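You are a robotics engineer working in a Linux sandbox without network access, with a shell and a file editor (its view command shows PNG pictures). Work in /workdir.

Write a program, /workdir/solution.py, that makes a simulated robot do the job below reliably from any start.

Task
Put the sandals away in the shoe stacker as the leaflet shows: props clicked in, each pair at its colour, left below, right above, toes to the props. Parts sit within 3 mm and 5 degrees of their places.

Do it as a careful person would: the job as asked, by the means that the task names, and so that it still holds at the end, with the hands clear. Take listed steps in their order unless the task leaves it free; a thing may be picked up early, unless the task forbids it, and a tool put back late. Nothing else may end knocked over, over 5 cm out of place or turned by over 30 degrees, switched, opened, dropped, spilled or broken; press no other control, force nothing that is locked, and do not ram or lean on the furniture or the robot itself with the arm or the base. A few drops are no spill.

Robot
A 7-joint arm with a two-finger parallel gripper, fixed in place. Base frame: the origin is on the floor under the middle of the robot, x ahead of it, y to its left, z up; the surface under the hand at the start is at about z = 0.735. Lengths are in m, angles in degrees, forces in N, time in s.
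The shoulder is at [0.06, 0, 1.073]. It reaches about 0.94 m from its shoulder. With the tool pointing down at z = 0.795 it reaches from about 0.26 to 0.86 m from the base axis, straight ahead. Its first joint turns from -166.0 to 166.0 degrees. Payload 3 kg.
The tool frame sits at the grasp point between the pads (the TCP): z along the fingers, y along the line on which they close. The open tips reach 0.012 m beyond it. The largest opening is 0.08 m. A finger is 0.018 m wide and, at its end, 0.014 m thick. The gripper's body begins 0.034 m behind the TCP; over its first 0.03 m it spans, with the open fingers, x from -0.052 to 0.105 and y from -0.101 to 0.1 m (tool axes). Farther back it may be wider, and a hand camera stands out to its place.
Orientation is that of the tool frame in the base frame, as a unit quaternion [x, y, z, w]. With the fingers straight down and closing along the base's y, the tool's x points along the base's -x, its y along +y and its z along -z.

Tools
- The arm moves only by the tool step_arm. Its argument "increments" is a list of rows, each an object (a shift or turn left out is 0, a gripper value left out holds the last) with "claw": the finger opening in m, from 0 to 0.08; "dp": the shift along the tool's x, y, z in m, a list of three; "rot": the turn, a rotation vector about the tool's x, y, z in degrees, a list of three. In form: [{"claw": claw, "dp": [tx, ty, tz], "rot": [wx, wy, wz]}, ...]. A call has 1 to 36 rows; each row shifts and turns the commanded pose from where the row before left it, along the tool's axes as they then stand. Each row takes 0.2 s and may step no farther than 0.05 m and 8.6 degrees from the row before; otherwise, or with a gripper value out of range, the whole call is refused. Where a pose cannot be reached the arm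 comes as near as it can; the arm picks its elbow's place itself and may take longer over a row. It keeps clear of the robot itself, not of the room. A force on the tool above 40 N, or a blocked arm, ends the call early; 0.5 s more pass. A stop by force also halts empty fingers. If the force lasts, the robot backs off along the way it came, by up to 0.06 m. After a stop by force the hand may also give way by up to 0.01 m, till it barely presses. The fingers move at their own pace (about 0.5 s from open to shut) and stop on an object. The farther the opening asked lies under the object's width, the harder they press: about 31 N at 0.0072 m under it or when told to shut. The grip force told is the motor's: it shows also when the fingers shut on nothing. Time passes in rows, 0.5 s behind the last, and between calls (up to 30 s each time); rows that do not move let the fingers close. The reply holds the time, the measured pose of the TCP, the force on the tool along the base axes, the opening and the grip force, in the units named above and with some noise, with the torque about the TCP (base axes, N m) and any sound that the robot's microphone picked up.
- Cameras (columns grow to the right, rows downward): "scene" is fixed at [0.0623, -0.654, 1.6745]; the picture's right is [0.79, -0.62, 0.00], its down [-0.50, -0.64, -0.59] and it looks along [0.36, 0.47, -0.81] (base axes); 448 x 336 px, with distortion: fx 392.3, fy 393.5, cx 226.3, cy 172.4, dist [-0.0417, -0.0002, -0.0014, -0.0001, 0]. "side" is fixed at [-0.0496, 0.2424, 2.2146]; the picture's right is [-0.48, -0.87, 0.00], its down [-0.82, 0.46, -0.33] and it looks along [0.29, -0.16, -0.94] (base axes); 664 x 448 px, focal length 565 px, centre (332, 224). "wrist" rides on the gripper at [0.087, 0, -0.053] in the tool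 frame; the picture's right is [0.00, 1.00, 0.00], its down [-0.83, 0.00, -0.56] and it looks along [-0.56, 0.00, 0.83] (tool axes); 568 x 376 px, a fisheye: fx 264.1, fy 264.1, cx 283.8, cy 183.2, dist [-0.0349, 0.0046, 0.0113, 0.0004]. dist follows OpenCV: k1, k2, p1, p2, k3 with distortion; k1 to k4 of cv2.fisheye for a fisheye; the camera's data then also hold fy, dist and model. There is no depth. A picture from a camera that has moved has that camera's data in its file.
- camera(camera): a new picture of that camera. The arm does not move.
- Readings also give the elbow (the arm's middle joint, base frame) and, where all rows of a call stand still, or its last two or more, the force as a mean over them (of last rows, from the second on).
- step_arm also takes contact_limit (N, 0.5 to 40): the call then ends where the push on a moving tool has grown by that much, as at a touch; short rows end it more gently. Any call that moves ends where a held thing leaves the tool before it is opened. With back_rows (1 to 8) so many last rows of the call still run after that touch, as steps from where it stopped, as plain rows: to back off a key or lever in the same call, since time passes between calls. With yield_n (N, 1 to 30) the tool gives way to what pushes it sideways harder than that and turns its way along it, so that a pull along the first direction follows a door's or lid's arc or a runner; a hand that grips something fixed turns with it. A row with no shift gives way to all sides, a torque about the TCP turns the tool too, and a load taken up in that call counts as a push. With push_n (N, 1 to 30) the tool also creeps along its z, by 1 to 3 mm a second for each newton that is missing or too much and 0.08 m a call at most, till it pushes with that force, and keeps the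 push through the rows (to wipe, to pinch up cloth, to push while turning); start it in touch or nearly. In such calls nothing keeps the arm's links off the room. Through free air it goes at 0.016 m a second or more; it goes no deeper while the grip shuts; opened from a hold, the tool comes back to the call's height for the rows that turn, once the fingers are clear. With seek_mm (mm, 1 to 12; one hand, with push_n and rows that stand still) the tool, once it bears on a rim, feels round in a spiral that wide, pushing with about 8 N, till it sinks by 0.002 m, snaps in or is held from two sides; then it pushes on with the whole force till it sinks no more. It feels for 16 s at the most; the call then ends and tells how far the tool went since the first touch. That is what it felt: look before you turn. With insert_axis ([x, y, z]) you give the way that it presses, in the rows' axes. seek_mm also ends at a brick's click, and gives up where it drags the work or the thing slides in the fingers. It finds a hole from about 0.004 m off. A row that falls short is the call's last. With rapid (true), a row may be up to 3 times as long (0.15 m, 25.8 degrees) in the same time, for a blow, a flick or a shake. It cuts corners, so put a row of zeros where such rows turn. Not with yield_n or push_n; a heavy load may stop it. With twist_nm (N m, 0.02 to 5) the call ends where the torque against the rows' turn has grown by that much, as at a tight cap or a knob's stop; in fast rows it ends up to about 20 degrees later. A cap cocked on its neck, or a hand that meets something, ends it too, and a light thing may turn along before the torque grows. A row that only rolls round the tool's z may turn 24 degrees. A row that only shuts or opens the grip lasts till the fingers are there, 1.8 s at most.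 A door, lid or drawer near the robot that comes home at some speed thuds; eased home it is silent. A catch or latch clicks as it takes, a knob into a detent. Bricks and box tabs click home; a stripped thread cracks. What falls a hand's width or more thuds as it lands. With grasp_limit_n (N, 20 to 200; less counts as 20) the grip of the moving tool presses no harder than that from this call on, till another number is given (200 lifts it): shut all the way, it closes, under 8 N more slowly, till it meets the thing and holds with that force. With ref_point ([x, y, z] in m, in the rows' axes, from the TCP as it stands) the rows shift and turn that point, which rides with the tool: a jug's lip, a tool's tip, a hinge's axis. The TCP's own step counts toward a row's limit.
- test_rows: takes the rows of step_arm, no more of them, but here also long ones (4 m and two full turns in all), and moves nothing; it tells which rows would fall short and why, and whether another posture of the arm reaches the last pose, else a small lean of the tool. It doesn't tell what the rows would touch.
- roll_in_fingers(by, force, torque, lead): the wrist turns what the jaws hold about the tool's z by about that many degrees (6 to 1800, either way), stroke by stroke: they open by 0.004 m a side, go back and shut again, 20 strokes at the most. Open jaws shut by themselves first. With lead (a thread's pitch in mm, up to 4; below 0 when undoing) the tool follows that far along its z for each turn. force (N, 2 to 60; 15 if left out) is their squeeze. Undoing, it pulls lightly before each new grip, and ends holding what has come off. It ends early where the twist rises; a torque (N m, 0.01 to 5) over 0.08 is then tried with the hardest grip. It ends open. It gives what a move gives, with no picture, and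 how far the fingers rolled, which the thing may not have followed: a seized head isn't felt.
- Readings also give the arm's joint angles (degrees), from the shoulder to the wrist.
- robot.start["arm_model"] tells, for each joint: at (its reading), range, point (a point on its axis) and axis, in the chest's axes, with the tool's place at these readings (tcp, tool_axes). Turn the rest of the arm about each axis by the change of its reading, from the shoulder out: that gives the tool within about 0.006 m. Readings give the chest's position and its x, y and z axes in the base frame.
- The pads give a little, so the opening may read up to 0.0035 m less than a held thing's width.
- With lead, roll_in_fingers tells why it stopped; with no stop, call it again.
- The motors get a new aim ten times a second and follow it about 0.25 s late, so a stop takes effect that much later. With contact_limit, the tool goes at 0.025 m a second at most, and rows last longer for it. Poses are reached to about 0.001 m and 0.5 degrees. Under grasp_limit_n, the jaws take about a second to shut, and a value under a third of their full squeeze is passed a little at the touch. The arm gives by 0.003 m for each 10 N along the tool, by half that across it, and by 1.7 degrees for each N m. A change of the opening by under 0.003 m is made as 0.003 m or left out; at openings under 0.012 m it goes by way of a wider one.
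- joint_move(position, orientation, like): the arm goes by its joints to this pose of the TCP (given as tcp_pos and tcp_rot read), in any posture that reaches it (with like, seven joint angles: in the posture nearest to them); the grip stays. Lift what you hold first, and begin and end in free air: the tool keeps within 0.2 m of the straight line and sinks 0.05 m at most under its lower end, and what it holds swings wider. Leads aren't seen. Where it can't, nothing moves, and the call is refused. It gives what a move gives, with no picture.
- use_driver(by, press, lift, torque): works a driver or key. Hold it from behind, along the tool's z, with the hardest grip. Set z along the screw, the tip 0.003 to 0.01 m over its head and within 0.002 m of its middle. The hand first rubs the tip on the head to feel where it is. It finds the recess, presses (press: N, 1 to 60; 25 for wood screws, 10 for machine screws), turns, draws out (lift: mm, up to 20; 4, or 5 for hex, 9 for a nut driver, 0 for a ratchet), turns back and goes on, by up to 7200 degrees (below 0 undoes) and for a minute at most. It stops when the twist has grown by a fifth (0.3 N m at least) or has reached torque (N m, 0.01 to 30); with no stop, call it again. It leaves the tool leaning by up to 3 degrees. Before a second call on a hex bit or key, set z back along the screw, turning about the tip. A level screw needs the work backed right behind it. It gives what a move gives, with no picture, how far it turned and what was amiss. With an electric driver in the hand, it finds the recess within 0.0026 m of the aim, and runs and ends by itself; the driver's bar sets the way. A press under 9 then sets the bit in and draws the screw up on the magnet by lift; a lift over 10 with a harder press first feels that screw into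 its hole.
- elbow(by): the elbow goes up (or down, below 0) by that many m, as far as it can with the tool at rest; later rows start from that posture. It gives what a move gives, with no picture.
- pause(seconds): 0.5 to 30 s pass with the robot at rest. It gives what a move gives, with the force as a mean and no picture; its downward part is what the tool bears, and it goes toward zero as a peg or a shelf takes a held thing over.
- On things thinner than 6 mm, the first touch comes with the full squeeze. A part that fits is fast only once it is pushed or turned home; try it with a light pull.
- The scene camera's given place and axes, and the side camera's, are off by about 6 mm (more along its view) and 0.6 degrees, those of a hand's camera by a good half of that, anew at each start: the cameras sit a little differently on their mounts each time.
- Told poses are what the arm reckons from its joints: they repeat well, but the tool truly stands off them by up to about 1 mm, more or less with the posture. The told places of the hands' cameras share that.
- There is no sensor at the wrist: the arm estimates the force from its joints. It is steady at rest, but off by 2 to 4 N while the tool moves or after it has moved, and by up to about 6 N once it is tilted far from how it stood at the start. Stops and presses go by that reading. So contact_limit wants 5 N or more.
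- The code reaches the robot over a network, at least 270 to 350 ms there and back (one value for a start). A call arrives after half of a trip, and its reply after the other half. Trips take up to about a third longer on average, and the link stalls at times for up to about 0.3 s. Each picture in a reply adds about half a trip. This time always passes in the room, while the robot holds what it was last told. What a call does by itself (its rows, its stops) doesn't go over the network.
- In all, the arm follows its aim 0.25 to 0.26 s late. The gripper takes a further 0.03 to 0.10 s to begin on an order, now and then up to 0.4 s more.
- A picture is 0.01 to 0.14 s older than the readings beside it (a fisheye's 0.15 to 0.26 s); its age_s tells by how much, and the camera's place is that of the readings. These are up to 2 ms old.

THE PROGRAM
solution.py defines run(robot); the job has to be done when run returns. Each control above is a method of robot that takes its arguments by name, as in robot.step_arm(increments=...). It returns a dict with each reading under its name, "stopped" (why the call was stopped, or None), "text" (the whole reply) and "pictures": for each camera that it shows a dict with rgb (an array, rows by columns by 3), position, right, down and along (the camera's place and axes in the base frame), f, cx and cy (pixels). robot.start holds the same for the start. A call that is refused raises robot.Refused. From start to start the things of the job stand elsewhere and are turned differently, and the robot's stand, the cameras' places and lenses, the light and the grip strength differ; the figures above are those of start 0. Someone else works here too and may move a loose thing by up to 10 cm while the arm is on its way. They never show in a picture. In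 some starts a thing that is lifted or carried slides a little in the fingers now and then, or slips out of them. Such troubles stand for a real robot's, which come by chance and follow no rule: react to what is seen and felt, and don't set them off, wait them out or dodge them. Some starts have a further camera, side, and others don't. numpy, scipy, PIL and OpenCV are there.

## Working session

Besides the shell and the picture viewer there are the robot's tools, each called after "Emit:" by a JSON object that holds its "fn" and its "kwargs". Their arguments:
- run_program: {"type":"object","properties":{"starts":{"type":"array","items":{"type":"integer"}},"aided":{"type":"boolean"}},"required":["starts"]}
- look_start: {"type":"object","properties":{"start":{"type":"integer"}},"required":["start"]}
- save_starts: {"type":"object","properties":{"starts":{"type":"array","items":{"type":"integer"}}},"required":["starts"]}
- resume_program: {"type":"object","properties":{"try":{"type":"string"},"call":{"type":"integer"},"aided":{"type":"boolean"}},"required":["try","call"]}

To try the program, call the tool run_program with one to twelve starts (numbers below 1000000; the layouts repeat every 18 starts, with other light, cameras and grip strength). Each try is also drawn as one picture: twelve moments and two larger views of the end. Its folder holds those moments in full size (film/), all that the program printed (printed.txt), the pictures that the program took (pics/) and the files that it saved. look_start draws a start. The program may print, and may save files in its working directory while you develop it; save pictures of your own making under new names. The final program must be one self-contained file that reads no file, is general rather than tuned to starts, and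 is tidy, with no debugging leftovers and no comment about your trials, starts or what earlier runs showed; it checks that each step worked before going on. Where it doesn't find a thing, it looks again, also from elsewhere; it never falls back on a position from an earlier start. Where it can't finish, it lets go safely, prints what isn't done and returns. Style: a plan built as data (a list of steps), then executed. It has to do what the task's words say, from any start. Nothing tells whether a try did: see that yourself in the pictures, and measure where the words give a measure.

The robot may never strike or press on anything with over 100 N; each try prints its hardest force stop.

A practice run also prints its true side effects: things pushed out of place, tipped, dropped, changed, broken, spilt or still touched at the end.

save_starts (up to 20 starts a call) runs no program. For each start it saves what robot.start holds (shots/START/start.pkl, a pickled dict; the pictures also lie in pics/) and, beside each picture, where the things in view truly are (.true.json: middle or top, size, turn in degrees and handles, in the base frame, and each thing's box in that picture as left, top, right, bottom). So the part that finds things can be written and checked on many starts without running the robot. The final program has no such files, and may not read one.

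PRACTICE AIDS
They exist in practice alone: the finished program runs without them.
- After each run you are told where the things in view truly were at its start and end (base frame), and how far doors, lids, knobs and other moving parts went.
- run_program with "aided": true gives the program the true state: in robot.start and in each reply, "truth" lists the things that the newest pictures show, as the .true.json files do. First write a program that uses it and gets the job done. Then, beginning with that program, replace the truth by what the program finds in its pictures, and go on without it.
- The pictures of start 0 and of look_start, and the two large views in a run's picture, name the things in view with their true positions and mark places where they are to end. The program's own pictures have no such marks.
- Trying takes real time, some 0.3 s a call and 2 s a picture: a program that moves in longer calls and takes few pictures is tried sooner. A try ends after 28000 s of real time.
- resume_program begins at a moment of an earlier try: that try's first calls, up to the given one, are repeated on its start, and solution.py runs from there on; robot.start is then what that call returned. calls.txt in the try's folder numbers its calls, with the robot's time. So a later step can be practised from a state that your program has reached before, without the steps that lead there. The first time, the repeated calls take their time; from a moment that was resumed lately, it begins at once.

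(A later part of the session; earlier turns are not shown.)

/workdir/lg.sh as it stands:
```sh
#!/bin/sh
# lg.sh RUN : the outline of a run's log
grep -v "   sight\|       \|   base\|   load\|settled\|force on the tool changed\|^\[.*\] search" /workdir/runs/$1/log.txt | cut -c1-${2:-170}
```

Emit:
{"fn": "run_program", "kwargs": {"starts": [170,171,172,173,174,175,176,177,178,179,180,181], "aided": false}}

```text
start 170: the program ran to its end; ended at 606 s after 306 calls; force stops 0; side effects: none; picture: runs/024_start170/film.png
truly, at the start (base frame, m): red beach sandal middle [0.762, 0.316, 0.763], turned 139.0 degrees; stacker deck middle [0.31, 0.675, 0.753], turned -45.0 degrees; red beach sandal middle [0.175, 0.741, 0.763], turned -42.0 degrees; yellow beach sandal middle [0.056, 0.663, 0.763], turned 108.0 degrees; stacker deck middle [0.308, 0.424, 0.753], turned -135.0 degrees; yellow beach sandal middle [0.617, 0.126, 0.763], turned -44.0 degrees; blue beach sandal middle [0.256, 0.821, 0.763], turned -43.0 degrees; stacker deck middle [0.616, 0.37, 0.753], turned -45.0 degrees; blue beach sandal middle [0.703, 0.221, 0.763], turned 117.0 degrees; deck prop middle [0.186, 0.545, 0.78], turned 45.0 degrees; deck prop middle [0.431, 0.3, 0.78], turned 45.0 degrees; deck prop middle [0.484, 0.247, 0.78], turned 45.0 degrees; grey work board middle [0.428, 0.487, 0.739], turned -45.0 degrees; stacker base middle [0.463, 0.523, 0.763], turned -45.0 degrees
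truly, at the end (base frame, m): red beach sandal middle [0.392, 0.593, 0.777], turned 45.0 degrees; stacker deck middle [0.393, 0.593, 0.811], turned -45.0 degrees; red beach sandal middle [0.377, 0.578, 0.825], turned 46.0 degrees; yellow beach sandal middle [0.463, 0.522, 0.777], turned 46.0 degrees; stacker deck middle [0.464, 0.524, 0.811], turned -45.0 degrees; yellow beach sandal middle [0.448, 0.507, 0.825], turned 46.0 degrees; blue beach sandal middle [0.534, 0.451, 0.777], turned 43.0 degrees; stacker deck middle [0.534, 0.453, 0.811], turned -45.0 degrees; blue beach sandal middle [0.519, 0.438, 0.825], turned 45.0 degrees; deck prop middle [0.464, 0.665, 0.795], turned -45.0 degrees; deck prop middle [0.534, 0.594, 0.795], turned 135.0 degrees; deck prop middle [0.605, 0.523, 0.795], turned 135.0 degrees; stacker base middle [0.464, 0.523, 0.763], turned -45.0 degrees; grey work board middle [0.428, 0.487, 0.739], turned -45.0 degrees
calls 306 pics 70 time 605.0

start 171: the program ran to its end; ended at 625 s after 316 calls; force stops 0; side effects: none; picture: runs/024_start171/film.png
truly, at the start (base frame, m): red beach sandal middle [0.685, 0.253, 0.763], turned 136.0 degrees; stacker deck middle [0.24, 0.605, 0.753], turned -45.0 degrees; red beach sandal middle [0.104, 0.67, 0.763], turned -42.0 degrees; yellow beach sandal middle [-0.008, 0.627, 0.763], turned 114.0 degrees; stacker deck middle [0.219, 0.366, 0.753], turned 44.0 degrees; yellow beach sandal middle [0.569, 0.088, 0.763], turned -49.0 degrees; blue beach sandal middle [0.185, 0.751, 0.763], turned -43.0 degrees; stacker deck middle [0.545, 0.299, 0.753], turned -45.0 degrees; blue beach sandal middle [0.619, 0.188, 0.763], turned 136.0 degrees; deck prop middle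 [0.115, 0.474, 0.78], turned 45.0 degrees; deck prop middle [0.361, 0.229, 0.78], turned 45.0 degrees; deck prop middle [0.414, 0.176, 0.78], turned 45.0 degrees
truly, at the end (base frame, m): red beach sandal middle [0.321, 0.522, 0.777], turned 45.0 degrees; stacker deck middle [0.323, 0.523, 0.811], turned -45.0 degrees; red beach sandal middle [0.307, 0.508, 0.825], turned 45.0 degrees; yellow beach sandal middle [0.392, 0.451, 0.777], turned 45.0 degrees; stacker deck middle [0.393, 0.452, 0.811], turned -45.0 degrees; yellow beach sandal middle [0.378, 0.435, 0.825], turned 45.0 degrees; blue beach sandal middle [0.464, 0.381, 0.777], turned 44.0 degrees; stacker deck middle [0.463, 0.381, 0.811], turned -45.0 degrees; blue beach sandal middle [0.447, 0.365, 0.825], turned 47.0 degrees; deck prop middle [0.393, 0.593, 0.795], turned -45.0 degrees; deck prop middle [0.464, 0.523, 0.795], turned -45.0 degrees; deck prop middle [0.534, 0.452, 0.795], turned -45.0 degrees; stacker base middle [0.393, 0.452, 0.763], turned -45.0 degrees; grey work board middle [0.357, 0.417, 0.739], turned -45.0 degrees
Looking again: the fingers met something at the right yellow sandal
calls 316 pics 74 time 624.2

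start 172: the program ran to its end; ended at 747 s after 356 calls; force stops 0; side effects: none; picture: runs/024_start172/film.png
truly, at the start (base frame, m): red beach sandal middle [0.666, 0.248, 0.763], turned 130.0 degrees; stacker deck middle [0.204, 0.64, 0.753], turned -45.0 degrees; red beach sandal middle [0.069, 0.705, 0.763], turned -42.0 degrees; yellow beach sandal middle [-0.013, 0.623, 0.763], turned -47.0 degrees; stacker deck middle [0.202, 0.388, 0.753], turned -135.0 degrees; yellow beach sandal middle [0.559, 0.098, 0.763], turned -41.0 degrees; blue beach sandal middle [0.222, 0.845, 0.759], turned -23.0 degrees; stacker deck middle [0.51, 0.334, 0.753], turned -45.0 degrees; blue beach sandal middle [0.575, 0.199, 0.763], turned 136.0 degrees; deck prop middle [0.08, 0.51, 0.78], turned 45.0 degrees; deck prop middle [0.325, 0.264, 0.78], turned 45.0 degrees; deck prop middle [0.378, 0.211, 0.78], turned 45.0 degrees; grey work board middle [0.322, 0.452, 0.739], turned -45.0 degrees; stacker base middle [0.357, 0.487, 0.763], turned -45.0 degrees
truly, at the end (base frame, m): red beach sandal middle [0.282, 0.559, 0.777], turned 46.0 degrees; stacker deck middle [0.284, 0.561, 0.811], turned -45.0 degrees; red beach sandal middle [0.268, 0.546, 0.825], turned 46.0 degrees; yellow beach sandal middle [0.354, 0.491, 0.777], turned 46.0 degrees; stacker deck middle [0.356, 0.492, 0.811], turned -44.0 degrees; yellow beach sandal middle [0.34, 0.475, 0.825], turned 46.0 degrees; blue beach sandal middle [0.427, 0.421, 0.777], turned 45.0 degrees; stacker deck middle [0.427, 0.421, 0.811], turned -44.0 degrees; blue beach sandal middle [0.412, 0.406, 0.825], turned 46.0 degrees; deck prop middle [0.353, 0.632, 0.795], turned -45.0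 degrees; deck prop middle [0.425, 0.563, 0.795], turned -44.0 degrees; deck prop middle [0.497, 0.493, 0.795], turned -44.0 degrees; stacker base middle [0.356, 0.491, 0.763], turned -44.0 degrees; grey work board middle [0.322, 0.452, 0.739], turned -45.0 degrees; stacker leaflet middle [0.598, 0.612, 0.868], turned -41.0 degrees
Looking again: it slipped out of the fingers
calls 356 pics 80 time 746.6

start 173: the program ran to its end; ended at 677 s after 347 calls; force stops 0; side effects: none; picture: runs/024_start173/film.png
truly, at the start (base frame, m): red beach sandal middle [0.645, -0.394, 0.763], turned -175.0 degrees; stacker deck middle [0.547, 0.258, 0.753], turned -90.0 degrees; red beach sandal middle [0.497, 0.4, 0.763], turned -87.0 degrees; yellow beach sandal middle [0.366, 0.429, 0.763], turned -48.0 degrees; stacker deck middle [0.367, 0.082, 0.753], turned -180.0 degrees; yellow beach sandal middle [0.362, -0.326, 0.763], turned 89.0 degrees; blue beach sandal middle [0.736, 0.38, 0.759], turned 155.0 degrees; stacker deck middle [0.547, -0.174, 0.753], turned -90.0 degrees; blue beach sandal middle [0.497, -0.316, 0.763], turned 91.0 degrees; deck prop middle [0.367, 0.254, 0.78], turned 0.0 degrees; deck prop middle [0.367, -0.093, 0.78], turned 0.0 degrees; deck prop middle [0.367, -0.168, 0.78], turned 0.0 degrees; stacker base middle [0.547, 0.042, 0.763], turned -90.0 degrees; grey work board middle [0.497, 0.042, 0.739], turned -90.0 degrees; stacker leaflet middle [0.837, 0.052, 0.868], turned -103.0 degrees
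truly, at the end (base frame, m): red beach sandal middle [0.546, 0.143, 0.777], turned 1.0 degrees; stacker deck middle [0.547, 0.142, 0.811], turned -90.0 degrees; red beach sandal middle [0.526, 0.142, 0.825], turned 1.0 degrees; yellow beach sandal middle [0.546, 0.042, 0.777], turned 0.0 degrees; stacker deck middle [0.547, 0.042, 0.811], turned -90.0 degrees; yellow beach sandal middle [0.525, 0.043, 0.825], turned 1.0 degrees; blue beach sandal middle [0.546, -0.058, 0.777], turned -1.0 degrees; stacker deck middle [0.547, -0.058, 0.811], turned -90.0 degrees; blue beach sandal middle [0.526, -0.057, 0.825], turned 0.0 degrees; deck prop middle [0.647, 0.142, 0.795], turned -90.0 degrees; deck prop middle [0.647, 0.042, 0.795], turned 90.0 degrees; deck prop middle [0.647, -0.058, 0.795], turned 90.0 degrees; stacker base middle [0.547, 0.042, 0.763], turned -90.0 degrees; grey work board middle [0.497, 0.042, 0.739], turned -90.0 degrees
Looking again: it slipped out of the fingers
calls 347 pics 80 time 676.8

start 174: the program ran to its end; ended at 756 s after 377 calls; force stops 0; side effects: none; picture: runs/024_start174/film.png
truly, at the start (base frame, m): red beach sandal middle [0.723, 0.338, 0.763], turned -167.0 degrees; stacker deck middle [0.24, 0.675, 0.753], turned -45.0 degrees; red beach sandal middle [0.104, 0.741, 0.763], turned -42.0 degrees; yellow beach sandal middle [0.022, 0.659, 0.763], turned -47.0 degrees; stacker deck middle [0.237, 0.424, 0.753], turned -135.0 degrees; yellow beach sandal middle [0.529, 0.153, 0.763], turned 133.0 degrees; blue beach sandal middle [0.185, 0.821, 0.763], turned -43.0 degrees; stacker deck middle [0.545, 0.37, 0.753], turned -45.0 degrees; blue beach sandal middle [0.61, 0.234,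 0.763], turned 136.0 degrees; deck prop middle [0.115, 0.545, 0.78], turned 45.0 degrees; deck prop middle [0.361, 0.3, 0.78], turned 45.0 degrees; deck prop middle [0.414, 0.247, 0.78], turned 45.0 degrees; grey work board middle [0.357, 0.487, 0.739], turned -45.0 degrees; stacker base middle [0.392, 0.523, 0.763], turned -45.0 degrees
truly, at the end (base frame, m): red beach sandal middle [0.323, 0.593, 0.777], turned 45.0 degrees; stacker deck middle [0.323, 0.593, 0.811], turned -45.0 degrees; red beach sandal middle [0.307, 0.577, 0.825], turned 44.0 degrees; yellow beach sandal middle [0.392, 0.522, 0.777], turned 45.0 degrees; stacker deck middle [0.393, 0.523, 0.811], turned -45.0 degrees; yellow beach sandal middle [0.378, 0.506, 0.825], turned 45.0 degrees; blue beach sandal middle [0.464, 0.45, 0.777], turned 44.0 degrees; stacker deck middle [0.464, 0.451, 0.811], turned -46.0 degrees; blue beach sandal middle [0.448, 0.436, 0.825], turned 45.0 degrees; deck prop middle [0.394, 0.664, 0.795], turned -46.0 degrees; deck prop middle [0.464, 0.593, 0.795], turned 135.0 degrees; deck prop middle [0.535, 0.522, 0.795], turned 135.0 degrees; stacker base middle [0.393, 0.523, 0.763], turned -45.0 degrees; grey work board middle [0.357, 0.487, 0.739], turned -45.0 degrees
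Looking again: it slipped out of the fingers
calls 377 pics 83 time 755.4

start 175: the program ran to its end; ended at 553 s after 306 calls; force stops 0; side effects: none; picture: runs/024_start175/film.png
truly, at the start (base frame, m): red beach sandal middle [0.692, 0.287, 0.763], turned 10.0 degrees; stacker deck middle [0.24, 0.605, 0.753], turned -45.0 degrees; red beach sandal middle [0.104, 0.67, 0.763], turned -42.0 degrees; yellow beach sandal middle [-0.003, 0.615, 0.763], turned 134.0 degrees; stacker deck middle [0.237, 0.353, 0.753], turned -135.0 degrees; yellow beach sandal middle [0.529, 0.082, 0.763], turned 133.0 degrees; blue beach sandal middle [0.185, 0.751, 0.763], turned -43.0 degrees; stacker deck middle [0.545, 0.299, 0.753], turned -45.0 degrees; blue beach sandal middle [0.61, 0.163, 0.763], turned 136.0 degrees; deck prop middle [0.115, 0.474, 0.78], turned 45.0 degrees; deck prop middle [0.361, 0.229, 0.78], turned 45.0 degrees; deck prop middle [0.414, 0.176, 0.78], turned 45.0 degrees; grey work board middle [0.357, 0.416, 0.739], turned -45.0 degrees; stacker base middle [0.392, 0.452, 0.763], turned -45.0 degrees
truly, at the end (base frame, m): red beach sandal middle [0.32, 0.521, 0.777], turned 44.0 degrees; stacker deck middle [0.322, 0.522, 0.811], turned -45.0 degrees; red beach sandal middle [0.306, 0.508, 0.825], turned 45.0 degrees; yellow beach sandal middle [0.391, 0.452, 0.777], turned 46.0 degrees; stacker deck middle [0.393, 0.452, 0.811], turned -45.0 degrees; yellow beach sandal middle [0.376, 0.436, 0.825], turned 45.0 degrees; blue beach sandal middle [0.464, 0.381, 0.777], turned 45.0 degrees; stacker deck middle [0.463, 0.381, 0.811], turned -45.0 degrees; blue beach sandal middle [0.446, 0.365, 0.825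], turned 45.0 degrees; deck prop middle [0.392, 0.593, 0.795], turned -45.0 degrees; deck prop middle [0.463, 0.523, 0.795], turned 135.0 degrees; deck prop middle [0.534, 0.452, 0.795], turned 135.0 degrees; stacker base middle [0.392, 0.452, 0.763], turned -45.0 degrees; grey work board middle [0.357, 0.417, 0.739], turned -45.0 degrees
calls 306 pics 67 time 552.0

start 176: the program ran to its end; ended at 1188 s after 549 calls; force stops 0; side effects: none; picture: runs/024_start176/film.png
truly, at the start (base frame, m): red beach sandal middle [0.692, 0.316, 0.763], turned 139.0 degrees; stacker deck middle [0.24, 0.675, 0.753], turned -45.0 degrees; red beach sandal middle [0.104, 0.741, 0.763], turned -42.0 degrees; yellow beach sandal middle [0.054, 0.635, 0.763], turned 137.0 degrees; stacker deck middle [0.237, 0.424, 0.753], turned -135.0 degrees; yellow beach sandal middle [0.529, 0.153, 0.763], turned 133.0 degrees; blue beach sandal middle [0.256, 0.812, 0.763], turned -136.0 degrees; stacker deck middle [0.545, 0.37, 0.753], turned -45.0 degrees; blue beach sandal middle [0.61, 0.234, 0.763], turned 136.0 degrees; deck prop middle [0.115, 0.545, 0.78], turned 45.0 degrees; deck prop middle [0.361, 0.3, 0.78], turned 45.0 degrees; deck prop middle [0.414, 0.247, 0.78], turned 45.0 degrees
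truly, at the end (base frame, m): red beach sandal middle [0.322, 0.593, 0.777], turned 45.0 degrees; stacker deck middle [0.322, 0.594, 0.811], turned -45.0 degrees; red beach sandal middle [0.307, 0.579, 0.825], turned 46.0 degrees; yellow beach sandal middle [0.391, 0.522, 0.777], turned 45.0 degrees; stacker deck middle [0.392, 0.524, 0.811], turned -45.0 degrees; yellow beach sandal middle [0.377, 0.506, 0.825], turned 45.0 degrees; blue beach sandal middle [0.464, 0.453, 0.777], turned 45.0 degrees; stacker deck middle [0.463, 0.453, 0.811], turned -45.0 degrees; blue beach sandal middle [0.449, 0.437, 0.825], turned 45.0 degrees; deck prop middle [0.392, 0.665, 0.795], turned -45.0 degrees; deck prop middle [0.463, 0.595, 0.795], turned 134.0 degrees; deck prop middle [0.534, 0.524, 0.795], turned 135.0 degrees; stacker base middle [0.393, 0.524, 0.763], turned -45.0 degrees; grey work board middle [0.357, 0.487, 0.739], turned -45.0 degrees
Looking again: it slipped out of the fingers
Looking again: the prop has been moved
Looking again: it slipped out of the fingers
Looking again: the left blue sandal is not where it was
calls 549 pics 128 time 1186.9

start 177: the program ran to its end; ended at 1378 s after 645 calls; force stops 0; side effects: none; picture: runs/024_start177/film.png
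truly, at the start (base frame, m): red beach sandal middle [0.712, -0.266, 0.763], turned 94.0 degrees; stacker deck middle [0.647, 0.308, 0.753], turned -90.0 degrees; red beach sandal middle [0.603, 0.438, 0.763], turned 122.0 degrees; yellow beach sandal middle [0.482, 0.45, 0.763], turned -92.0 degrees; stacker deck middle [0.467, 0.132, 0.753], turned -180.0 degrees; yellow beach sandal middle [0.482, -0.266, 0.763], turned 88.0 degrees; blue beach sandal middle [0.807, 0.436, 0.76], turned -45.0 degrees; stacker deck middle [0.647, -0.124, 0.753], turned -90.0 degrees; blue beach sandal middle [0.561, -0.339, 0.763], turned -92.0 degrees; deck prop middle [0.467, 0.304, 0.78], turned 0.0 degrees; deck prop middle [0.467, -0.043, 0.78], turned 0.0 degrees; deck prop middle [0.467, -0.118, 0.78], turned 0.0 degrees; grey work board middle [0.597, 0.092, 0.739], turned -90.0 degrees; stacker base middle [0.647, 0.092, 0.763], turned -90.0 degrees
truly, at the end (base frame, m): red beach sandal middle [0.646, 0.193, 0.777], turned 0.0 degrees; stacker deck middle [0.647, 0.194, 0.811], turned -90.0 degrees; red beach sandal middle [0.625, 0.193, 0.825], turned 0.0 degrees; yellow beach sandal middle [0.646, 0.093, 0.777], turned -1.0 degrees; stacker deck middle [0.648, 0.093, 0.811], turned -90.0 degrees; yellow beach sandal middle [0.626, 0.093, 0.825], turned -1.0 degrees; blue beach sandal middle [0.647, -0.008, 0.777], turned 0.0 degrees; stacker deck middle [0.648, -0.007, 0.811], turned -90.0 degrees; blue beach sandal middle [0.626, -0.007, 0.825], turned 0.0 degrees; deck prop middle [0.748, 0.193, 0.795], turned -91.0 degrees; deck prop middle [0.748, 0.093, 0.795], turned -90.0 degrees; deck prop middle [0.748, -0.007, 0.795], turned -90.0 degrees; stacker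 base middle [0.648, 0.093, 0.763], turned -90.0 degrees; grey work board middle [0.597, 0.092, 0.739], turned -90.0 degrees
Looking again: it slipped out of the fingers
Looking again: it slipped out of the fingers
Looking again: the right blue sandal has shifted too far in the fingers
Looking again: it slipped out of the fingers
calls 645 pics 147 time 1377.2

start 178: the program ran to its end; ended at 802 s after 423 calls; force stops 0; side effects: none; picture: runs/024_start178/film.png
truly, at the start (base frame, m): red beach sandal middle [0.793, 0.084, 0.763], turned 92.0 degrees; stacker deck middle [0.275, 0.499, 0.753], turned -45.0 degrees; red beach sandal middle [0.163, 0.589, 0.763], turned 147.0 degrees; yellow beach sandal middle [0.024, 0.557, 0.763], turned -40.0 degrees; stacker deck middle [0.272, 0.247, 0.753], turned -135.0 degrees; yellow beach sandal middle [0.564, -0.024, 0.763], turned 133.0 degrees; blue beach sandal middle [0.268, 0.675, 0.763], turned -77.0 degrees; stacker deck middle [0.581, 0.193, 0.753], turned -45.0 degrees; blue beach sandal middle [0.645, 0.057, 0.763], turned 136.0 degrees; deck prop middle [0.151, 0.368, 0.78], turned 45.0 degrees; deck prop middle [0.396, 0.123, 0.78], turned 45.0 degrees; deck prop middle [0.449, 0.07, 0.78], turned 45.0 degrees; stacker base middle [0.428, 0.346, 0.763], turned -45.0 degrees; grey work board middle [0.392, 0.31, 0.739], turned -45.0 degrees
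truly, at the end (base frame, m): red beach sandal middle [0.357, 0.417, 0.777], turned 45.0 degrees; stacker deck middle [0.357, 0.416, 0.811], turned -45.0 degrees; red beach sandal middle [0.341, 0.401, 0.825], turned 45.0 degrees; yellow beach sandal middle [0.426, 0.346, 0.777], turned 45.0 degrees; stacker deck middle [0.427, 0.346, 0.811], turned -45.0 degrees; yellow beach sandal middle [0.411, 0.33, 0.825], turned 46.0 degrees; blue beach sandal middle [0.499, 0.274, 0.777], turned 45.0 degrees; stacker deck middle [0.498, 0.276, 0.811], turned -45.0 degrees; blue beach sandal middle [0.482, 0.26, 0.825], turned 46.0 degrees; deck prop middle [0.428, 0.487, 0.795], turned -46.0 degrees; deck prop middle [0.499, 0.417, 0.795], turned 135.0 degrees; deck prop middle [0.569, 0.346, 0.795], turned 135.0 degrees; stacker base middle [0.428, 0.346, 0.763], turned -45.0 degrees; grey work board middle [0.393, 0.31, 0.739], turned -45.0 degrees
Looking again: it slipped out of the fingers
calls 423 pics 98 time 801.4

start 179: the program ran to its end; ended at 332 s after 140 calls; force stops 0; side effects: none; picture: runs/024_start179/film.png
truly, at the start (base frame, m): red beach sandal middle [0.78, 0.165, 0.763], turned 123.0 degrees; stacker deck middle [0.275, 0.569, 0.753], turned -45.0 degrees; red beach sandal middle [0.151, 0.647, 0.763], turned -97.0 degrees; yellow beach sandal middle [0.012, 0.57, 0.763], turned -23.0 degrees; stacker deck middle [0.272, 0.317, 0.753], turned -135.0 degrees; yellow beach sandal middle [0.564, 0.024, 0.763], turned 168.0 degrees; blue beach sandal middle [0.299, 0.773, 0.76], turned -168.0 degrees; stacker deck middle [0.581, 0.264, 0.753], turned -45.0 degrees; blue beach sandal middle [0.645, 0.128,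 0.763], turned 136.0 degrees; deck prop middle [0.151, 0.439, 0.78], turned 45.0 degrees; deck prop middle [0.396, 0.194, 0.78], turned 45.0 degrees; deck prop middle [0.449, 0.141, 0.78], turned 45.0 degrees; stacker base middle [0.428, 0.416, 0.763], turned -45.0 degrees; grey work board middle [0.392, 0.381, 0.739], turned -45.0 degrees; stacker leaflet middle [0.605, 0.618, 0.868], turned -51.0 degrees
truly, at the end (base frame, m): red beach sandal middle [0.78, 0.165, 0.763], turned 123.0 degrees; stacker deck middle [0.275, 0.569, 0.753], turned -45.0 degrees; red beach sandal middle [0.151, 0.647, 0.763], turned -97.0 degrees; yellow beach sandal middle [0.012, 0.57, 0.763], turned -23.0 degrees; stacker deck middle [0.272, 0.317, 0.753], turned -135.0 degrees; yellow beach sandal middle [0.564, 0.024, 0.763], turned 168.0 degrees; blue beach sandal middle [0.299, 0.773, 0.76], turned -168.0 degrees; stacker deck middle [0.581, 0.264, 0.753], turned -45.0 degrees; blue beach sandal middle [0.645, 0.128, 0.763], turned 136.0 degrees; deck prop middle [0.427, 0.559, 0.795], turned -45.0 degrees; deck prop middle [0.188, 0.12, 0.054], turned -22.0 degrees; deck prop middle [0.498, 0.488, 0.795], turned -45.0 degrees; stacker base middle [0.427, 0.417, 0.763], turned -45.0 degrees; stacker leaflet middle [0.605, 0.618, 0.868], turned -51.0 degrees; grey work board middle [0.392, 0.381, 0.739], turned -45.0 degrees
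Looking again: it slipped out of the fingers
Looking again: no prop is to be seen
Not done: the prop in the blue bay
Not done: the left yellow sandal in the yellow bay
Not done: the left red sandal in the red bay
Not done: the left blue sandal in the blue bay
Not done: the deck in the yellow bay
Not done: the deck in the red bay
Not done: the deck in the blue bay
Not done: the right yellow sandal in the yellow bay
Not done: the right red sandal in the red bay
Not done: the right blue sandal in the blue bay
calls 140 pics 37 time 331.8

start 180: the program ran to its end; ended at 192 s after 79 calls; force stops 0; side effects: none; picture: runs/024_start180/film.png
truly, at the start (base frame, m): red beach sandal middle [0.586, -0.439, 0.763], turned -51.0 degrees; stacker deck middle [0.497, 0.208, 0.753], turned -90.0 degrees; red beach sandal middle [0.489, 0.331, 0.763], turned -87.0 degrees; yellow beach sandal middle [0.334, 0.402, 0.763], turned -98.0 degrees; stacker deck middle [0.317, 0.032, 0.753], turned -180.0 degrees; yellow beach sandal middle [0.32, -0.418, 0.763], turned 118.0 degrees; blue beach sandal middle [0.628, 0.304, 0.763], turned -178.0 degrees; stacker deck middle [0.497, -0.224, 0.753], turned -90.0 degrees; blue beach sandal middle [0.447, -0.366, 0.763], turned 91.0 degrees; deck prop middle [0.317, 0.204, 0.78], turned 0.0 degrees; deck prop middle [0.317, -0.143, 0.78], turned 0.0 degrees; deck prop middle [0.317, -0.218, 0.78], turned 0.0 degrees; grey work board middle [0.447, -0.008, 0.739], turned -90.0 degrees; stacker base middle [0.497, -0.008, 0.763], turned -90.0 degrees
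truly, at the end (base frame, m): red beach sandal middle [0.586, -0.439, 0.763], turned -51.0 degrees; stacker deck middle [0.497, 0.208, 0.753], turned -90.0 degrees; red beach sandal middle [0.489, 0.331, 0.763], turned -87.0 degrees; yellow beach sandal middle [0.334, 0.402, 0.763], turned -98.0 degrees; stacker deck middle [0.317, 0.032, 0.753], turned -180.0 degrees; yellow beach sandal middle [0.32, -0.418, 0.763], turned 118.0 degrees; blue beach sandal middle [0.628, 0.304, 0.763], turned -178.0 degrees; stacker deck middle [0.497, -0.224, 0.753], turned -90.0 degrees; blue beach sandal middle [0.447, -0.366, 0.763], turned 91.0 degrees; deck prop middle [0.317, 0.204, 0.78], turned 0.0 degrees; deck prop middle [0.33, -0.207, 0.762], turned 31.0 degrees; deck prop middle [0.316, -0.263, 0.751], turned -1.0 degrees; stacker base middle [0.497, -0.008, 0.763], turned -90.0 degrees; grey work board middle [0.447, -0.008, 0.739], turned -90.0 degrees
Looking again: it slipped out of the fingers
Looking again: the hand cannot get at the prop
Not done: the prop in the yellow bay
Not done: the prop in the red bay
Not done: the prop in the blue bay
Not done: the left yellow sandal in the yellow bay
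Not done: the left red sandal in the red bay
Not done: the left blue sandal in the blue bay
Not done: the deck in the yellow bay
Not done: the deck in the red bay
Not done: the deck in the blue bay
Not done: the right yellow sandal in the yellow bay
Not done: the right red sandal in the red bay
Not done: the right blue sandal in the blue bay
calls 79 pics 21 time 191.8

start 181: the program ran to its end; ended at 555 s after 294 calls; force stops 0; side effects: none; picture: runs/024_start181/film.png
truly, at the start (base frame, m): red beach sandal middle [0.715, 0.174, 0.763], turned -51.0 degrees; stacker deck middle [0.204, 0.569, 0.753], turned -45.0 degrees; red beach sandal middle [0.025, 0.684, 0.763], turned 120.0 degrees; yellow beach sandal middle [-0.013, 0.553, 0.763], turned -47.0 degrees; stacker deck middle [0.202, 0.317, 0.753], turned -135.0 degrees; yellow beach sandal middle [0.493, 0.046, 0.763], turned 133.0 degrees; blue beach sandal middle [0.22, 0.709, 0.763], turned -126.0 degrees; stacker deck middle [0.51, 0.264, 0.753], turned -45.0 degrees; blue beach sandal middle [0.575, 0.128, 0.763], turned 136.0 degrees; deck prop middle [0.08, 0.439, 0.78], turned 45.0 degrees; deck prop middle [0.325, 0.194, 0.78], turned 45.0 degrees; deck prop middle [0.378, 0.141, 0.78], turned 45.0 degrees; grey work board middle [0.322, 0.381, 0.739], turned -45.0 degrees; stacker base middle [0.357, 0.416, 0.763], turned -45.0 degrees
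truly, at the end (base frame, m): red beach sandal middle [0.286, 0.486, 0.777], turned 44.0 degrees; stacker deck middle [0.287, 0.487, 0.811], turned -45.0 degrees; red beach sandal middle [0.27, 0.47, 0.825], turned 46.0 degrees; yellow beach sandal middle [0.357, 0.415, 0.777], turned 45.0 degrees; stacker deck middle [0.358, 0.417, 0.811], turned -45.0 degrees; yellow beach sandal middle [0.34, 0.4, 0.825], turned 46.0 degrees; blue beach sandal middle [0.426, 0.345, 0.777], turned 47.0 degrees; stacker deck middle [0.428, 0.346, 0.811], turned -45.0 degrees; blue beach sandal middle [0.412, 0.33, 0.825], turned 46.0 degrees; deck prop middle [0.357, 0.558, 0.795], turned -45.0 degrees; deck prop middle [0.428, 0.487, 0.795], turned 135.0 degrees; deck prop middle [0.499, 0.417, 0.795], turned 135.0 degrees; stacker base middle [0.357, 0.417, 0.763], turned -45.0 degrees; grey work board middle [0.322, 0.381, 0.739], turned -45.0 degrees
calls 294 pics 67 time 554.6
```

```bash
cd /workdir; ./lg.sh 024_start179 200 | tail -12; echo; grep -v "   sight\|   base\|settled" runs/024_start180/log.txt | cut -c1-200 | tail -42 | head -32; for r in 171 172 173 174 176 177 178; do echo == $r; grep -B3 "TROUBLE" runs/024_start$r/log.txt | grep -v "   sight\|   base" | cut -c1-190; done
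```

```text
[116 p32 290.4]  click True True [ 0.3  0.4 -0.2  0.1  0.  -0. ]
[120 p33 295.4]  INSPECT prop yellow True [ 0. -0.  0.  0.  0. -0.]
[120 p33 295.4] STEP prop red
[120 p33 295.4]  approach prop [-178.9  211.8  -14.1  -90.3    0.1    0. ] grip [ 0.  0. 58. -0.  0.  0.] lean 0 80 strain 0.2
[128 p34 311.1]  picked [ 0.1 -0.3  0.8  0.  -0.  -0.2] w 69.6 f 40.8 [ 91.  17. -11. 146.   9.  17. -62.]
[133 p36 318.4]  lined up [-0.1  0.1 18.6 -0.1  0.1  0. ] [ 81.  43. -28.  98.  26.  46.  -3.]
[135 p36 324.8]    >> step_arm ['heard: snap'] F [-5.1, -5.6, 24.7]
[135 p36 324.8]  click True True [-0.  -0.  -0.6 -0.   0.2  0.2]
[139 p37 329.6]  INSPECT prop red True [-0. -0.  0.  0.  0.  0.]
[139 p37 329.6] STEP prop blue
[139 p37 329.6] TROUBLE <run_path>.Stuck: no prop is to be seen [410.3 540.1 883.2  44.3  -0.3  -0.2] w 76.2
[140 p37 331.8] END cpu 633

[  0 p0   0.0] SURVEY
[  4 p1   6.7] find_base True (array([492.4,  -5.8, 757.5,  -0.4,  -0. ,   0. ]), '') 0.6s
[ 28 p9  44.8] calibrate True [-2.65, 0.98, 2.58, 0.01, -0.17, -0.49] [496.6  -8.3 758.4   0.1   0.    0. ] 
[ 28 p9  44.8] colours True [106.9  97.4  83.3] {'red': 100, 'yellow': 0, 'blue': -100}
[ 28 p9  44.8] board True [-49.    0.2 -14.5   0.   -0.    0. ] [195.2  18.9 -22.2  -1.7   0.1   0.1]
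[ 28 p9  44.8] search 12 37.3s
[ 28 p9  44.8]       prop (array([-178.7, -135.3,  -15.6,  -90.1,   -0.2,    0.3]), '', '')
[ 28 p9  44.8]       prop (array([-179. , -211. ,  -15.7,   89.6,   -0.5,    0.3]), '', '')
[ 28 p9  44.8]       prop (array([-179. ,  212.3,  -15.4,   89.9,    0.6,   -0.2]), '', '')
[ 28 p9  44.8]       deck (array([-179.2,   40.1,  -15.3,  -90. ,   -0.1,   -0.6]), '', '')
[ 28 p9  44.8]       deck (array([   0.8, -216.1,  -15.1,   -0. ,    0. ,   -0.3]), '', '')
[ 28 p9  44.8]       deck (array([  0.8, 216.2, -14.7,   0. ,   0.1,   0.8]), '', '')
[ 28 p9  44.8]       left yellow sandal (array([-162.3,  409.8,  -15. ,  -97.7,   -0.8,   -0.8]), '', '')
[ 28 p9  44.8]       right yellow sandal (array([-176. , -410.6,  -16.6,  118. ,   -0.2,    0.3]), '', '')
[ 28 p9  44.8]       left red sandal (array([  90.5, -431.6,  -16.4,  -51.3,   -0.1,    0.2]), '', '')
[ 28 p9  44.8]       right red sandal (array([ -6.6, 339.4, -14.7, -86.6,  -0.1,   0.6]), '', '')
[ 28 p9  44.8]       left blue sandal (array([ 131.6,  312. ,  -15.4, -178.5,   -0.2,   -1.4]), '', '')
[ 28 p9  44.8]       right blue sandal (array([ -49.2, -358.2,  -14.8,   90.8,   -1.2,   -1. ]), '', '')
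[ 28 p9  44.8] STEP prop yellow
[ 28 p9  44.8]  approach prop [-178.7 -135.3  -15.6  -90.1   -0.2    0.3] grip [  0.   0.  52.  -0. -12.   0.] lean 12 80 strain 1.3
[ 36 p10  89.3]  picked [-0.5  0.3 -0.5  0.1 -0.2 -0.1] w 69.5 f 32.4 [ 25.   8. -48. 165.  52.  22.  17.]
[ 38 p10  92.2]    >> step_arm ['stopped in row 7: the held thing left the tool; the commanded pose is now the measured one'] F [0.1, -0.1, -0.4]
[ 39 p10  94.2] TROUBLE <run_path>.Trouble: it slipped out of the fingers [ 341.8 -139.8  876.8  -84.   -12.1    0.2] w 0.0
[ 43 p10 101.4] SURVEY
[ 52 p13 114.4] REGROUP [ 21.3 -35.6 -62.  165.7 -47.8  43.5 -66.9]
[ 78 p21 160.2] search 12 127.1s
[ 78 p21 160.2]       prop (array([-185.4, -168.8,   -4.4,  120.7,   74.6,    8.4]), '', '')
[ 78 p21 160.2]       prop (array([-179. , -210.9,  -15.7,   89.6,   -0.5,    0.3]), '', '')
[ 78 p21 160.2]       prop (array([-178.4,  211.8,  -15. ,   89.7,    0.2,   -0.5]), '', '')
[ 78 p21 160.2]       deck (array([-178.9,   40.2,  -14.6,  -90. ,    0. ,   -0.1]), '', '')
[ 78 p21 160.2]       deck (array([   1. , -216.2,  -15.1,   -0. ,   -0. ,   -0.4]), '', '')
[ 78 p21 160.2]       deck (array([  0.7, 216.1, -14.6,   0.1,   0. ,   1.1]), '', '')
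== 171
[209 p46 397.5]    >> step_arm ['stopped in row 7: the force on the tool changed by as much as was asked; the commanded pose now lies on the ro'] F [1.0, 1.0, 0.1]
[210 p46 399.8]    >> step_arm ['stopped in row 7: the force on the tool changed by as much as was asked; the commanded pose now lies on the ro'] F [1.1, -0.5, 0.1]
[210 p46 399.8] TROUBLE <run_path>.Trouble: the fingers met something at the right yellow sandal [553.5 103.  768.5 -49.3  -0.2  -0.5] w 69.2
== 172
[114 p26 236.2]  picked [-0.2 -0.3  1.   0.1  0.   0.1] w 33.0 f 16.7 [  42.   50.  -23.   98.   29.   39. -127.]
[116 p26 244.7]    >> step_arm ['stopped in row 33: the held thing left the tool; the commanded pose is now the measured one'] F [0.3, 2.8, 0.2]
[117 p26 246.6] TROUBLE <run_path>.Trouble: it slipped out of the fingers [268.2 545.4 817.   46.   -0.1   0. ] w 30.7
== 173
[128 p29 253.2]    >> step_arm ['stopped in row 2: the force on the tool changed by as much as was asked; the commanded pose now lies on the ro'] F [-1.2, 0.8, 0.7]
[128 p29 253.2]  lowered False [ 0.   0.1  3.5 -0.2 -0.2 -0.2]
[130 p29 256.7]    >> step_arm ['stopped in row 11: the held thing left the tool; the commanded pose is now the measured one'] F [-1.4, 2.1, 1.1]
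[131 p29 258.6] TROUBLE <run_path>.Trouble: it slipped out of the fingers [521.  144.8 880.8 179.7  -6.5   1.5] w 31.4
== 174
[ 36 p10  92.0]  picked [-0.1  0.  -0.6 -0.4 -0.   0.3] w 69.4 f 33.6 [ 75.  18. -25. 149.  28.  16.  70.]
[ 38 p10  95.2]    >> step_arm ['stopped in row 10: the held thing left the tool; the commanded pose is now the measured one'] F [0.6, -0.1, 0.0]
[ 39 p10  97.1] TROUBLE <run_path>.Trouble: it slipped out of the fingers [387.7 380.2 876.  -20.   -0.1  -0.5] w 0.0
== 176
[ 55 p14 130.0]  picked [-0.3  1.1  0.5  0.1  0.  -0. ] w 69.4 f 27.0 [ 85.  27.  -1. 127.   0.  27. -51.]
[ 57 p14 135.4]    >> step_arm ['stopped in row 18: the held thing left the tool; the commanded pose is now the measured one'] F [-1.7, -0.6, 0.3]
[ 58 p14 137.2] TROUBLE <run_path>.Trouble: it slipped out of the fingers [386.7 664.7 866.7  46.3  -0.2  -0.1] w 0.0
--
[125 p30 294.9]    >> step_arm ['stopped in row 7: the force on the tool changed by as much as was asked; the commanded pose now lies on the ro'] F [1.3, -1.9, -0.5]
[129 p31 299.0] TROUBLE <run_path>.Trouble: the prop has been moved [137.2 548.6 836.8  45.6   0.    0.4] w 66.3
--
[180 p43 439.5]  picked [-0.5  0.8 -0.4 -0.  -0.1  0.1] w 69.8 f 27.3 [ 75.  58.  -9.  77.  27.  43. -84.]
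[180 p43 439.5]  setting down prop 
[182 p43 442.2]    >> step_arm ['stopped in row 6: the held thing left the tool; the commanded pose is now the measured one'] F [-0.4, -0.4, -0.5]
[183 p43 444.0] TROUBLE <run_path>.Trouble: it slipped out of the fingers [313.7 697.5 862.6 135.2  11.3   0.1] w 0.0
--
[335 p76 778.2]    >> step_arm ['stopped in row 6: the force on the tool changed by as much as was asked; the commanded pose now lies on the ro'] F [-3.1, -1.6, 8.5]
[336 p76 780.2]    >> step_arm ['stopped in row 6: the force on the tool changed by as much as was asked; the commanded pose now lies on the ro'] F [-1.4, -0.5, 4.5]
[343 p78 787.6] TROUBLE <run_path>.Trouble: the left blue sandal is not where it was [231.3 752.4 908.2  44.9  -0.2  -0.2] w 48.4
== 177
[208 p42 467.4]  picked [ 0.6  0.3  0.1  0.1  0.  -0.3] w 57.2 f 34.1 [ 25.  42.   5. 107.  -5.  31.  33.]
[210 p42 469.6]    >> step_arm ['stopped in row 4: the held thing left the tool; the commanded pose is now the measured one'] F [0.2, 1.0, -1.1]
[211 p42 471.4] TROUBLE <run_path>.Trouble: it slipped out of the fingers [607.4 309.4 827.1  -0.3  -0.    0.3] w 0.0
--
[311 p66 678.4]  picked [ 0.8  0.5  0.1  0.   0.2 -0.2] w 35.0 f 13.5 [ 18.  55.  23.  87. -28.  44. -69.]
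[313 p66 683.2]    >> step_arm ['stopped in row 17: the held thing left the tool; the commanded pose is now the measured one'] F [0.1, 2.0, -1.3]
[314 p66 685.0] TROUBLE <run_path>.Trouble: it slipped out of the fingers [611.7 313.8 874.3  65.    5.9  -0.2] w 31.2
--
[425 p94 903.4]  picked [-0.2  0.   1.   0.1 -0.  -0. ] w 34.4 f 12.0 [-16.  39. -15. 115.  22.  29.  44.]
[428 p95 909.9]    load True [  0.8  -0.5  -1.1   1.1 -26.8  -0. ] fits 79 first 0.26 n 82 best 0.72 
[428 p95 909.9] TROUBLE <run_path>.Trouble: the right blue sandal has shifted too far in the fingers [606.8  -8.9 861.3  -0.2  12.9   0.3] w 33.8
--
[491 p110 1063.2]  picked [-0.8  0.2 -0.1 -0.1  0.2 -0.3] w 57.2 f 33.9 [  -3.   30.   -5.  131.  -42.   -8. -144.]
[491 p110 1063.2]  setting down deck 
[494 p110 1076.3]    >> step_arm ['heard: thud', 'stopped in row 17: the held thing left the tool; the commanded pose is now the measured one'] F [0.2, 1.1, 0.7]
[495 p110 1078.1] TROUBLE <run_path>.Trouble: it slipped out of the fingers [457.7 -71.  820.9 -90.  -12.2   0.2] w 0.0
== 178
[ 56 p14 128.2]  picked [-0.4 -0.6 -0.6 -0.3  0.3  0.2] w 69.6 f 30.4 [ 65.  10.   9. 159. -13.  11. -49.]
[ 58 p14 130.8]    >> step_arm ['stopped in row 5: the held thing left the tool; the commanded pose is now the measured one'] F [-0.6, -0.5, 0.7]
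[ 59 p14 132.7] TROUBLE <run_path>.Trouble: it slipped out of the fingers [151.1 367.4 866.7 134.8  -0.7  -0.3] w 0.0
```

View /workdir/runs/024_start180/film.png

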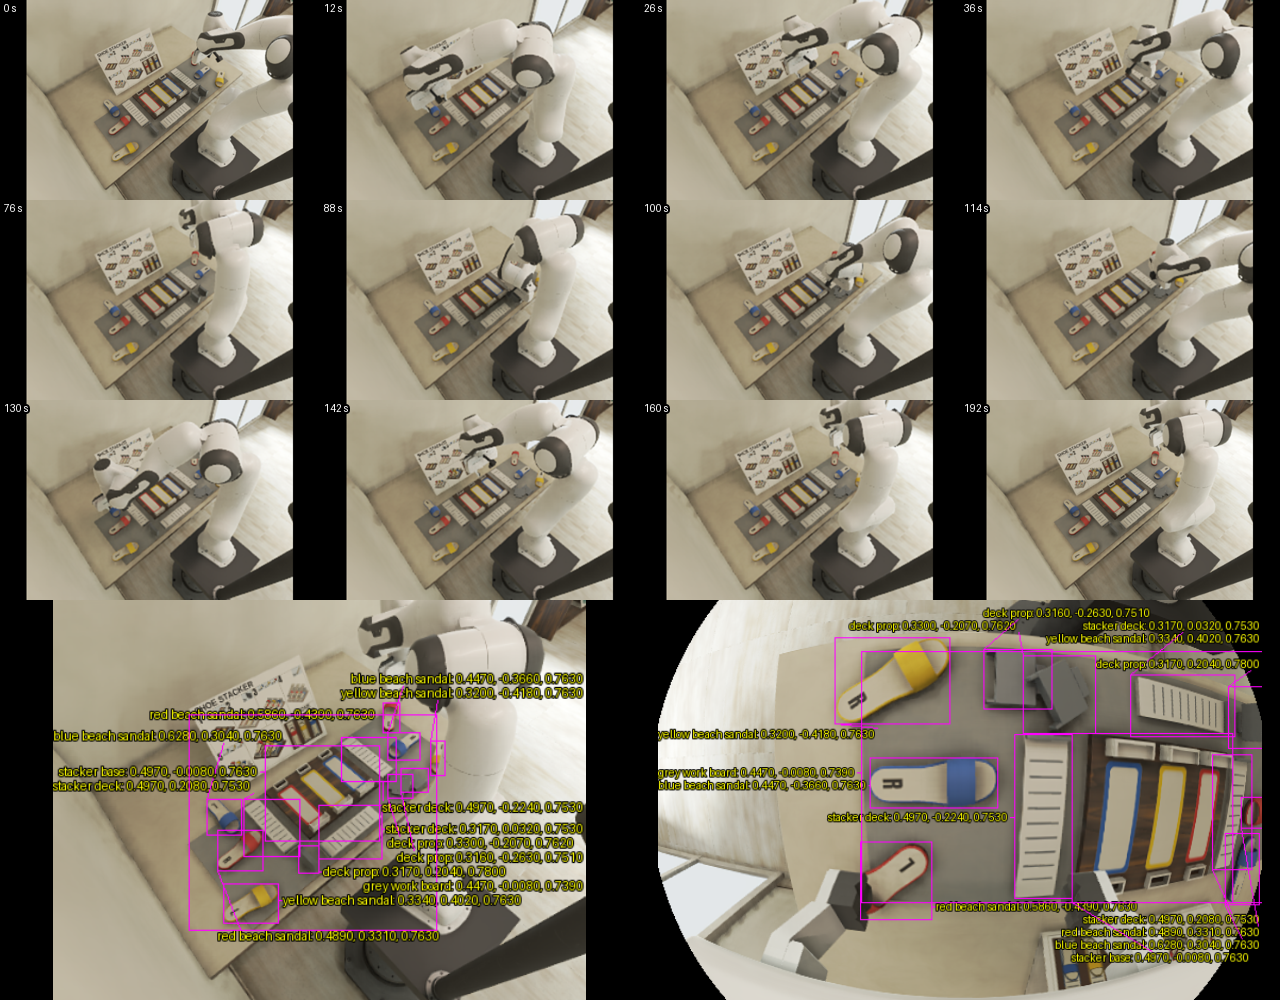

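```bash
cd /workdir && grep -v "   base\|settled" runs/024_start179/log.txt | grep -n -B4 -A3 "TROUBLE.*slipped" | cut -c1-200; grep "   sight\|   base" runs/024_start180/log.txt | cut -c1-200 | tail -14; cp runs/024_start180/cases.pkl cases/024_start180.pkl;  cp runs/024_start179/cases.pkl cases/024_start179.pkl; cat t13.py; grep -n "def recorded" -A14 dev.py;  grep -n "def mkview" -A10 dev.py; python3 t13.py 024_start180 11 12 13 14 18 19
```

```text
24-[ 31 p10  81.8]    sight deck share 1.00 n 265 merit 0.97 moved [-0.1  0.2  0.1  0.2  0.1  0.1] 
25-[ 36 p10  90.9]  picked [ 0.9 -0.3  0.8 -0.1 -0.1 -0. ] w 69.6 f 40.8 [  46.   12.  -13.  157.   13.   11. -114.]
26-[ 38 p10  93.4]    >> step_arm ['stopped in row 8: the held thing left the tool; the commanded pose is now the measured one'] F [-0.6, -0.4, 0.9]
27-[ 39 p10  95.3]    >> pause ['heard: thud'] F [-0.2, -1.0, 0.5]
28:[ 39 p10  95.3] TROUBLE <run_path>.Trouble: it slipped out of the fingers [403.2 217.5 877.5 127.1  -0.6  -0.2] w 0.0
29-[ 43 p10 101.7] SURVEY
30-[ 76 p21 155.6]    sight prop share 0.70 n 767 merit 0.72 moved [-0.3 -0.2  0.1 -0.2  0.3  0.2] 
31-[ 76 p21 155.6]    sight deck share 0.85 n 2427 merit 0.88 moved [-0.1  0.1  0.   0.1  0.1 -0. ] 
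[ 31 p10  80.4]    sight deck share 0.85 n 82 merit 0.76 moved [ 0.6  0.3  0.5 -0.  -0.6  0. ] 
[ 31 p10  80.4]    sight deck share 0.81 n 282 merit 0.82 moved [ 0.4 -0.5  0.2 -0.1  0.  -0. ] 
[ 78 p21 160.2]    base (array([-0.1, -0. ,  0. ,  0. ,  0.1, -0. ]), '') share 0.93 n 7686
[ 78 p21 160.2]    sight deck share 0.80 n 2373 merit 0.80 moved [-0.1 -0.1  0.1  0.3  0.   0.1] 
[ 78 p21 160.2]    sight right red sandal share 0.84 n 663 merit 0.82 moved [ 0.1  0.1 -0.1  0.4  0.1 -0. ] 
[ 78 p21 160.2]    sight right blue sandal share 0.85 n 758 merit 0.84 moved [ 0.  -0.3 -0.2 -0.8 -0.3 -0.2] 
[ 78 p21 160.2]    sight left yellow sandal share 0.78 n 353 merit 0.76 moved [ 0.1  0.  -0.2 -0.4 -0.1  0.1] 
[ 78 p21 160.2]    sight deck share 0.81 n 2755 merit 0.85 moved [ 0.1 -0.1  0.  -0.1  0.1 -0. ] 
[ 78 p21 160.2]    sight deck share 0.91 n 2084 merit 0.92 moved [-0.   0.2  0.8  0.5 -0.1 -0. ] 
[ 78 p21 160.2]    sight prop share 0.65 n 653 merit 0.70 moved [-0.6 -0.6  0.3 -0.2  0.4 -0.2] 
[ 78 p21 160.2]    sight left blue sandal share 0.76 n 761 merit 0.74 moved [-0.  -0.1 -0.1 -0.8 -0.  -0. ] 
[ 78 p21 160.2]    sight prop share 0.13 n 1059 merit 0.27 moved [-0.4  0.6 -0.3 -0.5  0.5 -0.6] 
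[ 78 p21 160.2]    sight left red sandal share 0.90 n 661 merit 0.82 moved [-0.1 -0.2  0.6 -0.3 -0.2 -0.1] 
[ 78 p21 160.2]    sight right yellow sandal share 0.77 n 472 merit 0.78 moved [-0.2  0.1  0.5  1.  -0.3  0.1] 
from dev import *
run=sys.argv[1]; R=recorded(run); ims=[]
for k in sys.argv[2:]:
    ims.append(R[int(k)-1][0]['rgb'][::-1,::-1,::-1].copy()); cv2.putText(ims[-1],k,(5,20),0,0.7,(0,255,0),2)
sheet(ims,3 if len(ims)>4 else 2)
48:def recorded(run):
49-    """the wrist pictures of a recorded run with the hand's pose, the opening and the truth"""
50-    out=[]; last=None
51-    for n,kw,r in pickle.load(open(f'/workdir/runs/{run}/tape.pkl','rb')):
52-        if isinstance(r,str): continue
53-        if 'tcp_pos' in r: last=r
54-        if n=='camera':
55-            p=r['pictures']['wrist']; p=dict(p,rgb=cv2.imdecode(np.frombuffer(p['rgb'],np.uint8),1))
56-            T=np.eye(4); T[:3]=np.c_[Rotation.from_quat(last['tcp_rot']).as_matrix(),np.array(last['tcp_pos'])*1000]
57-            out.append((p,T@TO_TOOL,last['grip_width']*1000,r.get('truth')))
58-    return out
59-def mkview(rec,sc):
60-    p,H,w,tr=rec; v=View(p,H,fingers(w),sc.mount); v.raw=p['rgb']; v.hand=H; v.truth=tr
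61-    v.classify(0.6*np.median(v.picture,axis=(0,1)) if sc.grey is None else sc.grey); return v
62-def first_survey(R,n0=1):
59:def mkview(rec,sc):
60-    p,H,w,tr=rec; v=View(p,H,fingers(w),sc.mount); v.raw=p['rgb']; v.hand=H; v.truth=tr
61-    v.classify(0.6*np.median(v.picture,axis=(0,1)) if sc.grey is None else sc.grey); return v
62-def first_survey(R,n0=1):
63-    sc=Scene(); v=mkview(R[n0-1],sc); ov=OVERVIEWS[n0-1]
64-    assert sc.find_base([v],ov@pose(pitch=20)@pose(z=BAY_Z-1060),(330,520))
65-    V=[mkview(r,sc) for r in R[n0:n0+8]]
66-    assert sc.calibrate(V) and sc.read_colours(V); sc.sight_base(V); assert sc.find_board_and_leaflet(V)
67-    return sc,V
68-def terr(name,T,views):
69-    key={'prop':'deck prop','deck':'stacker deck','base':'stacker base'}.get(name) or name.split()[1]
```

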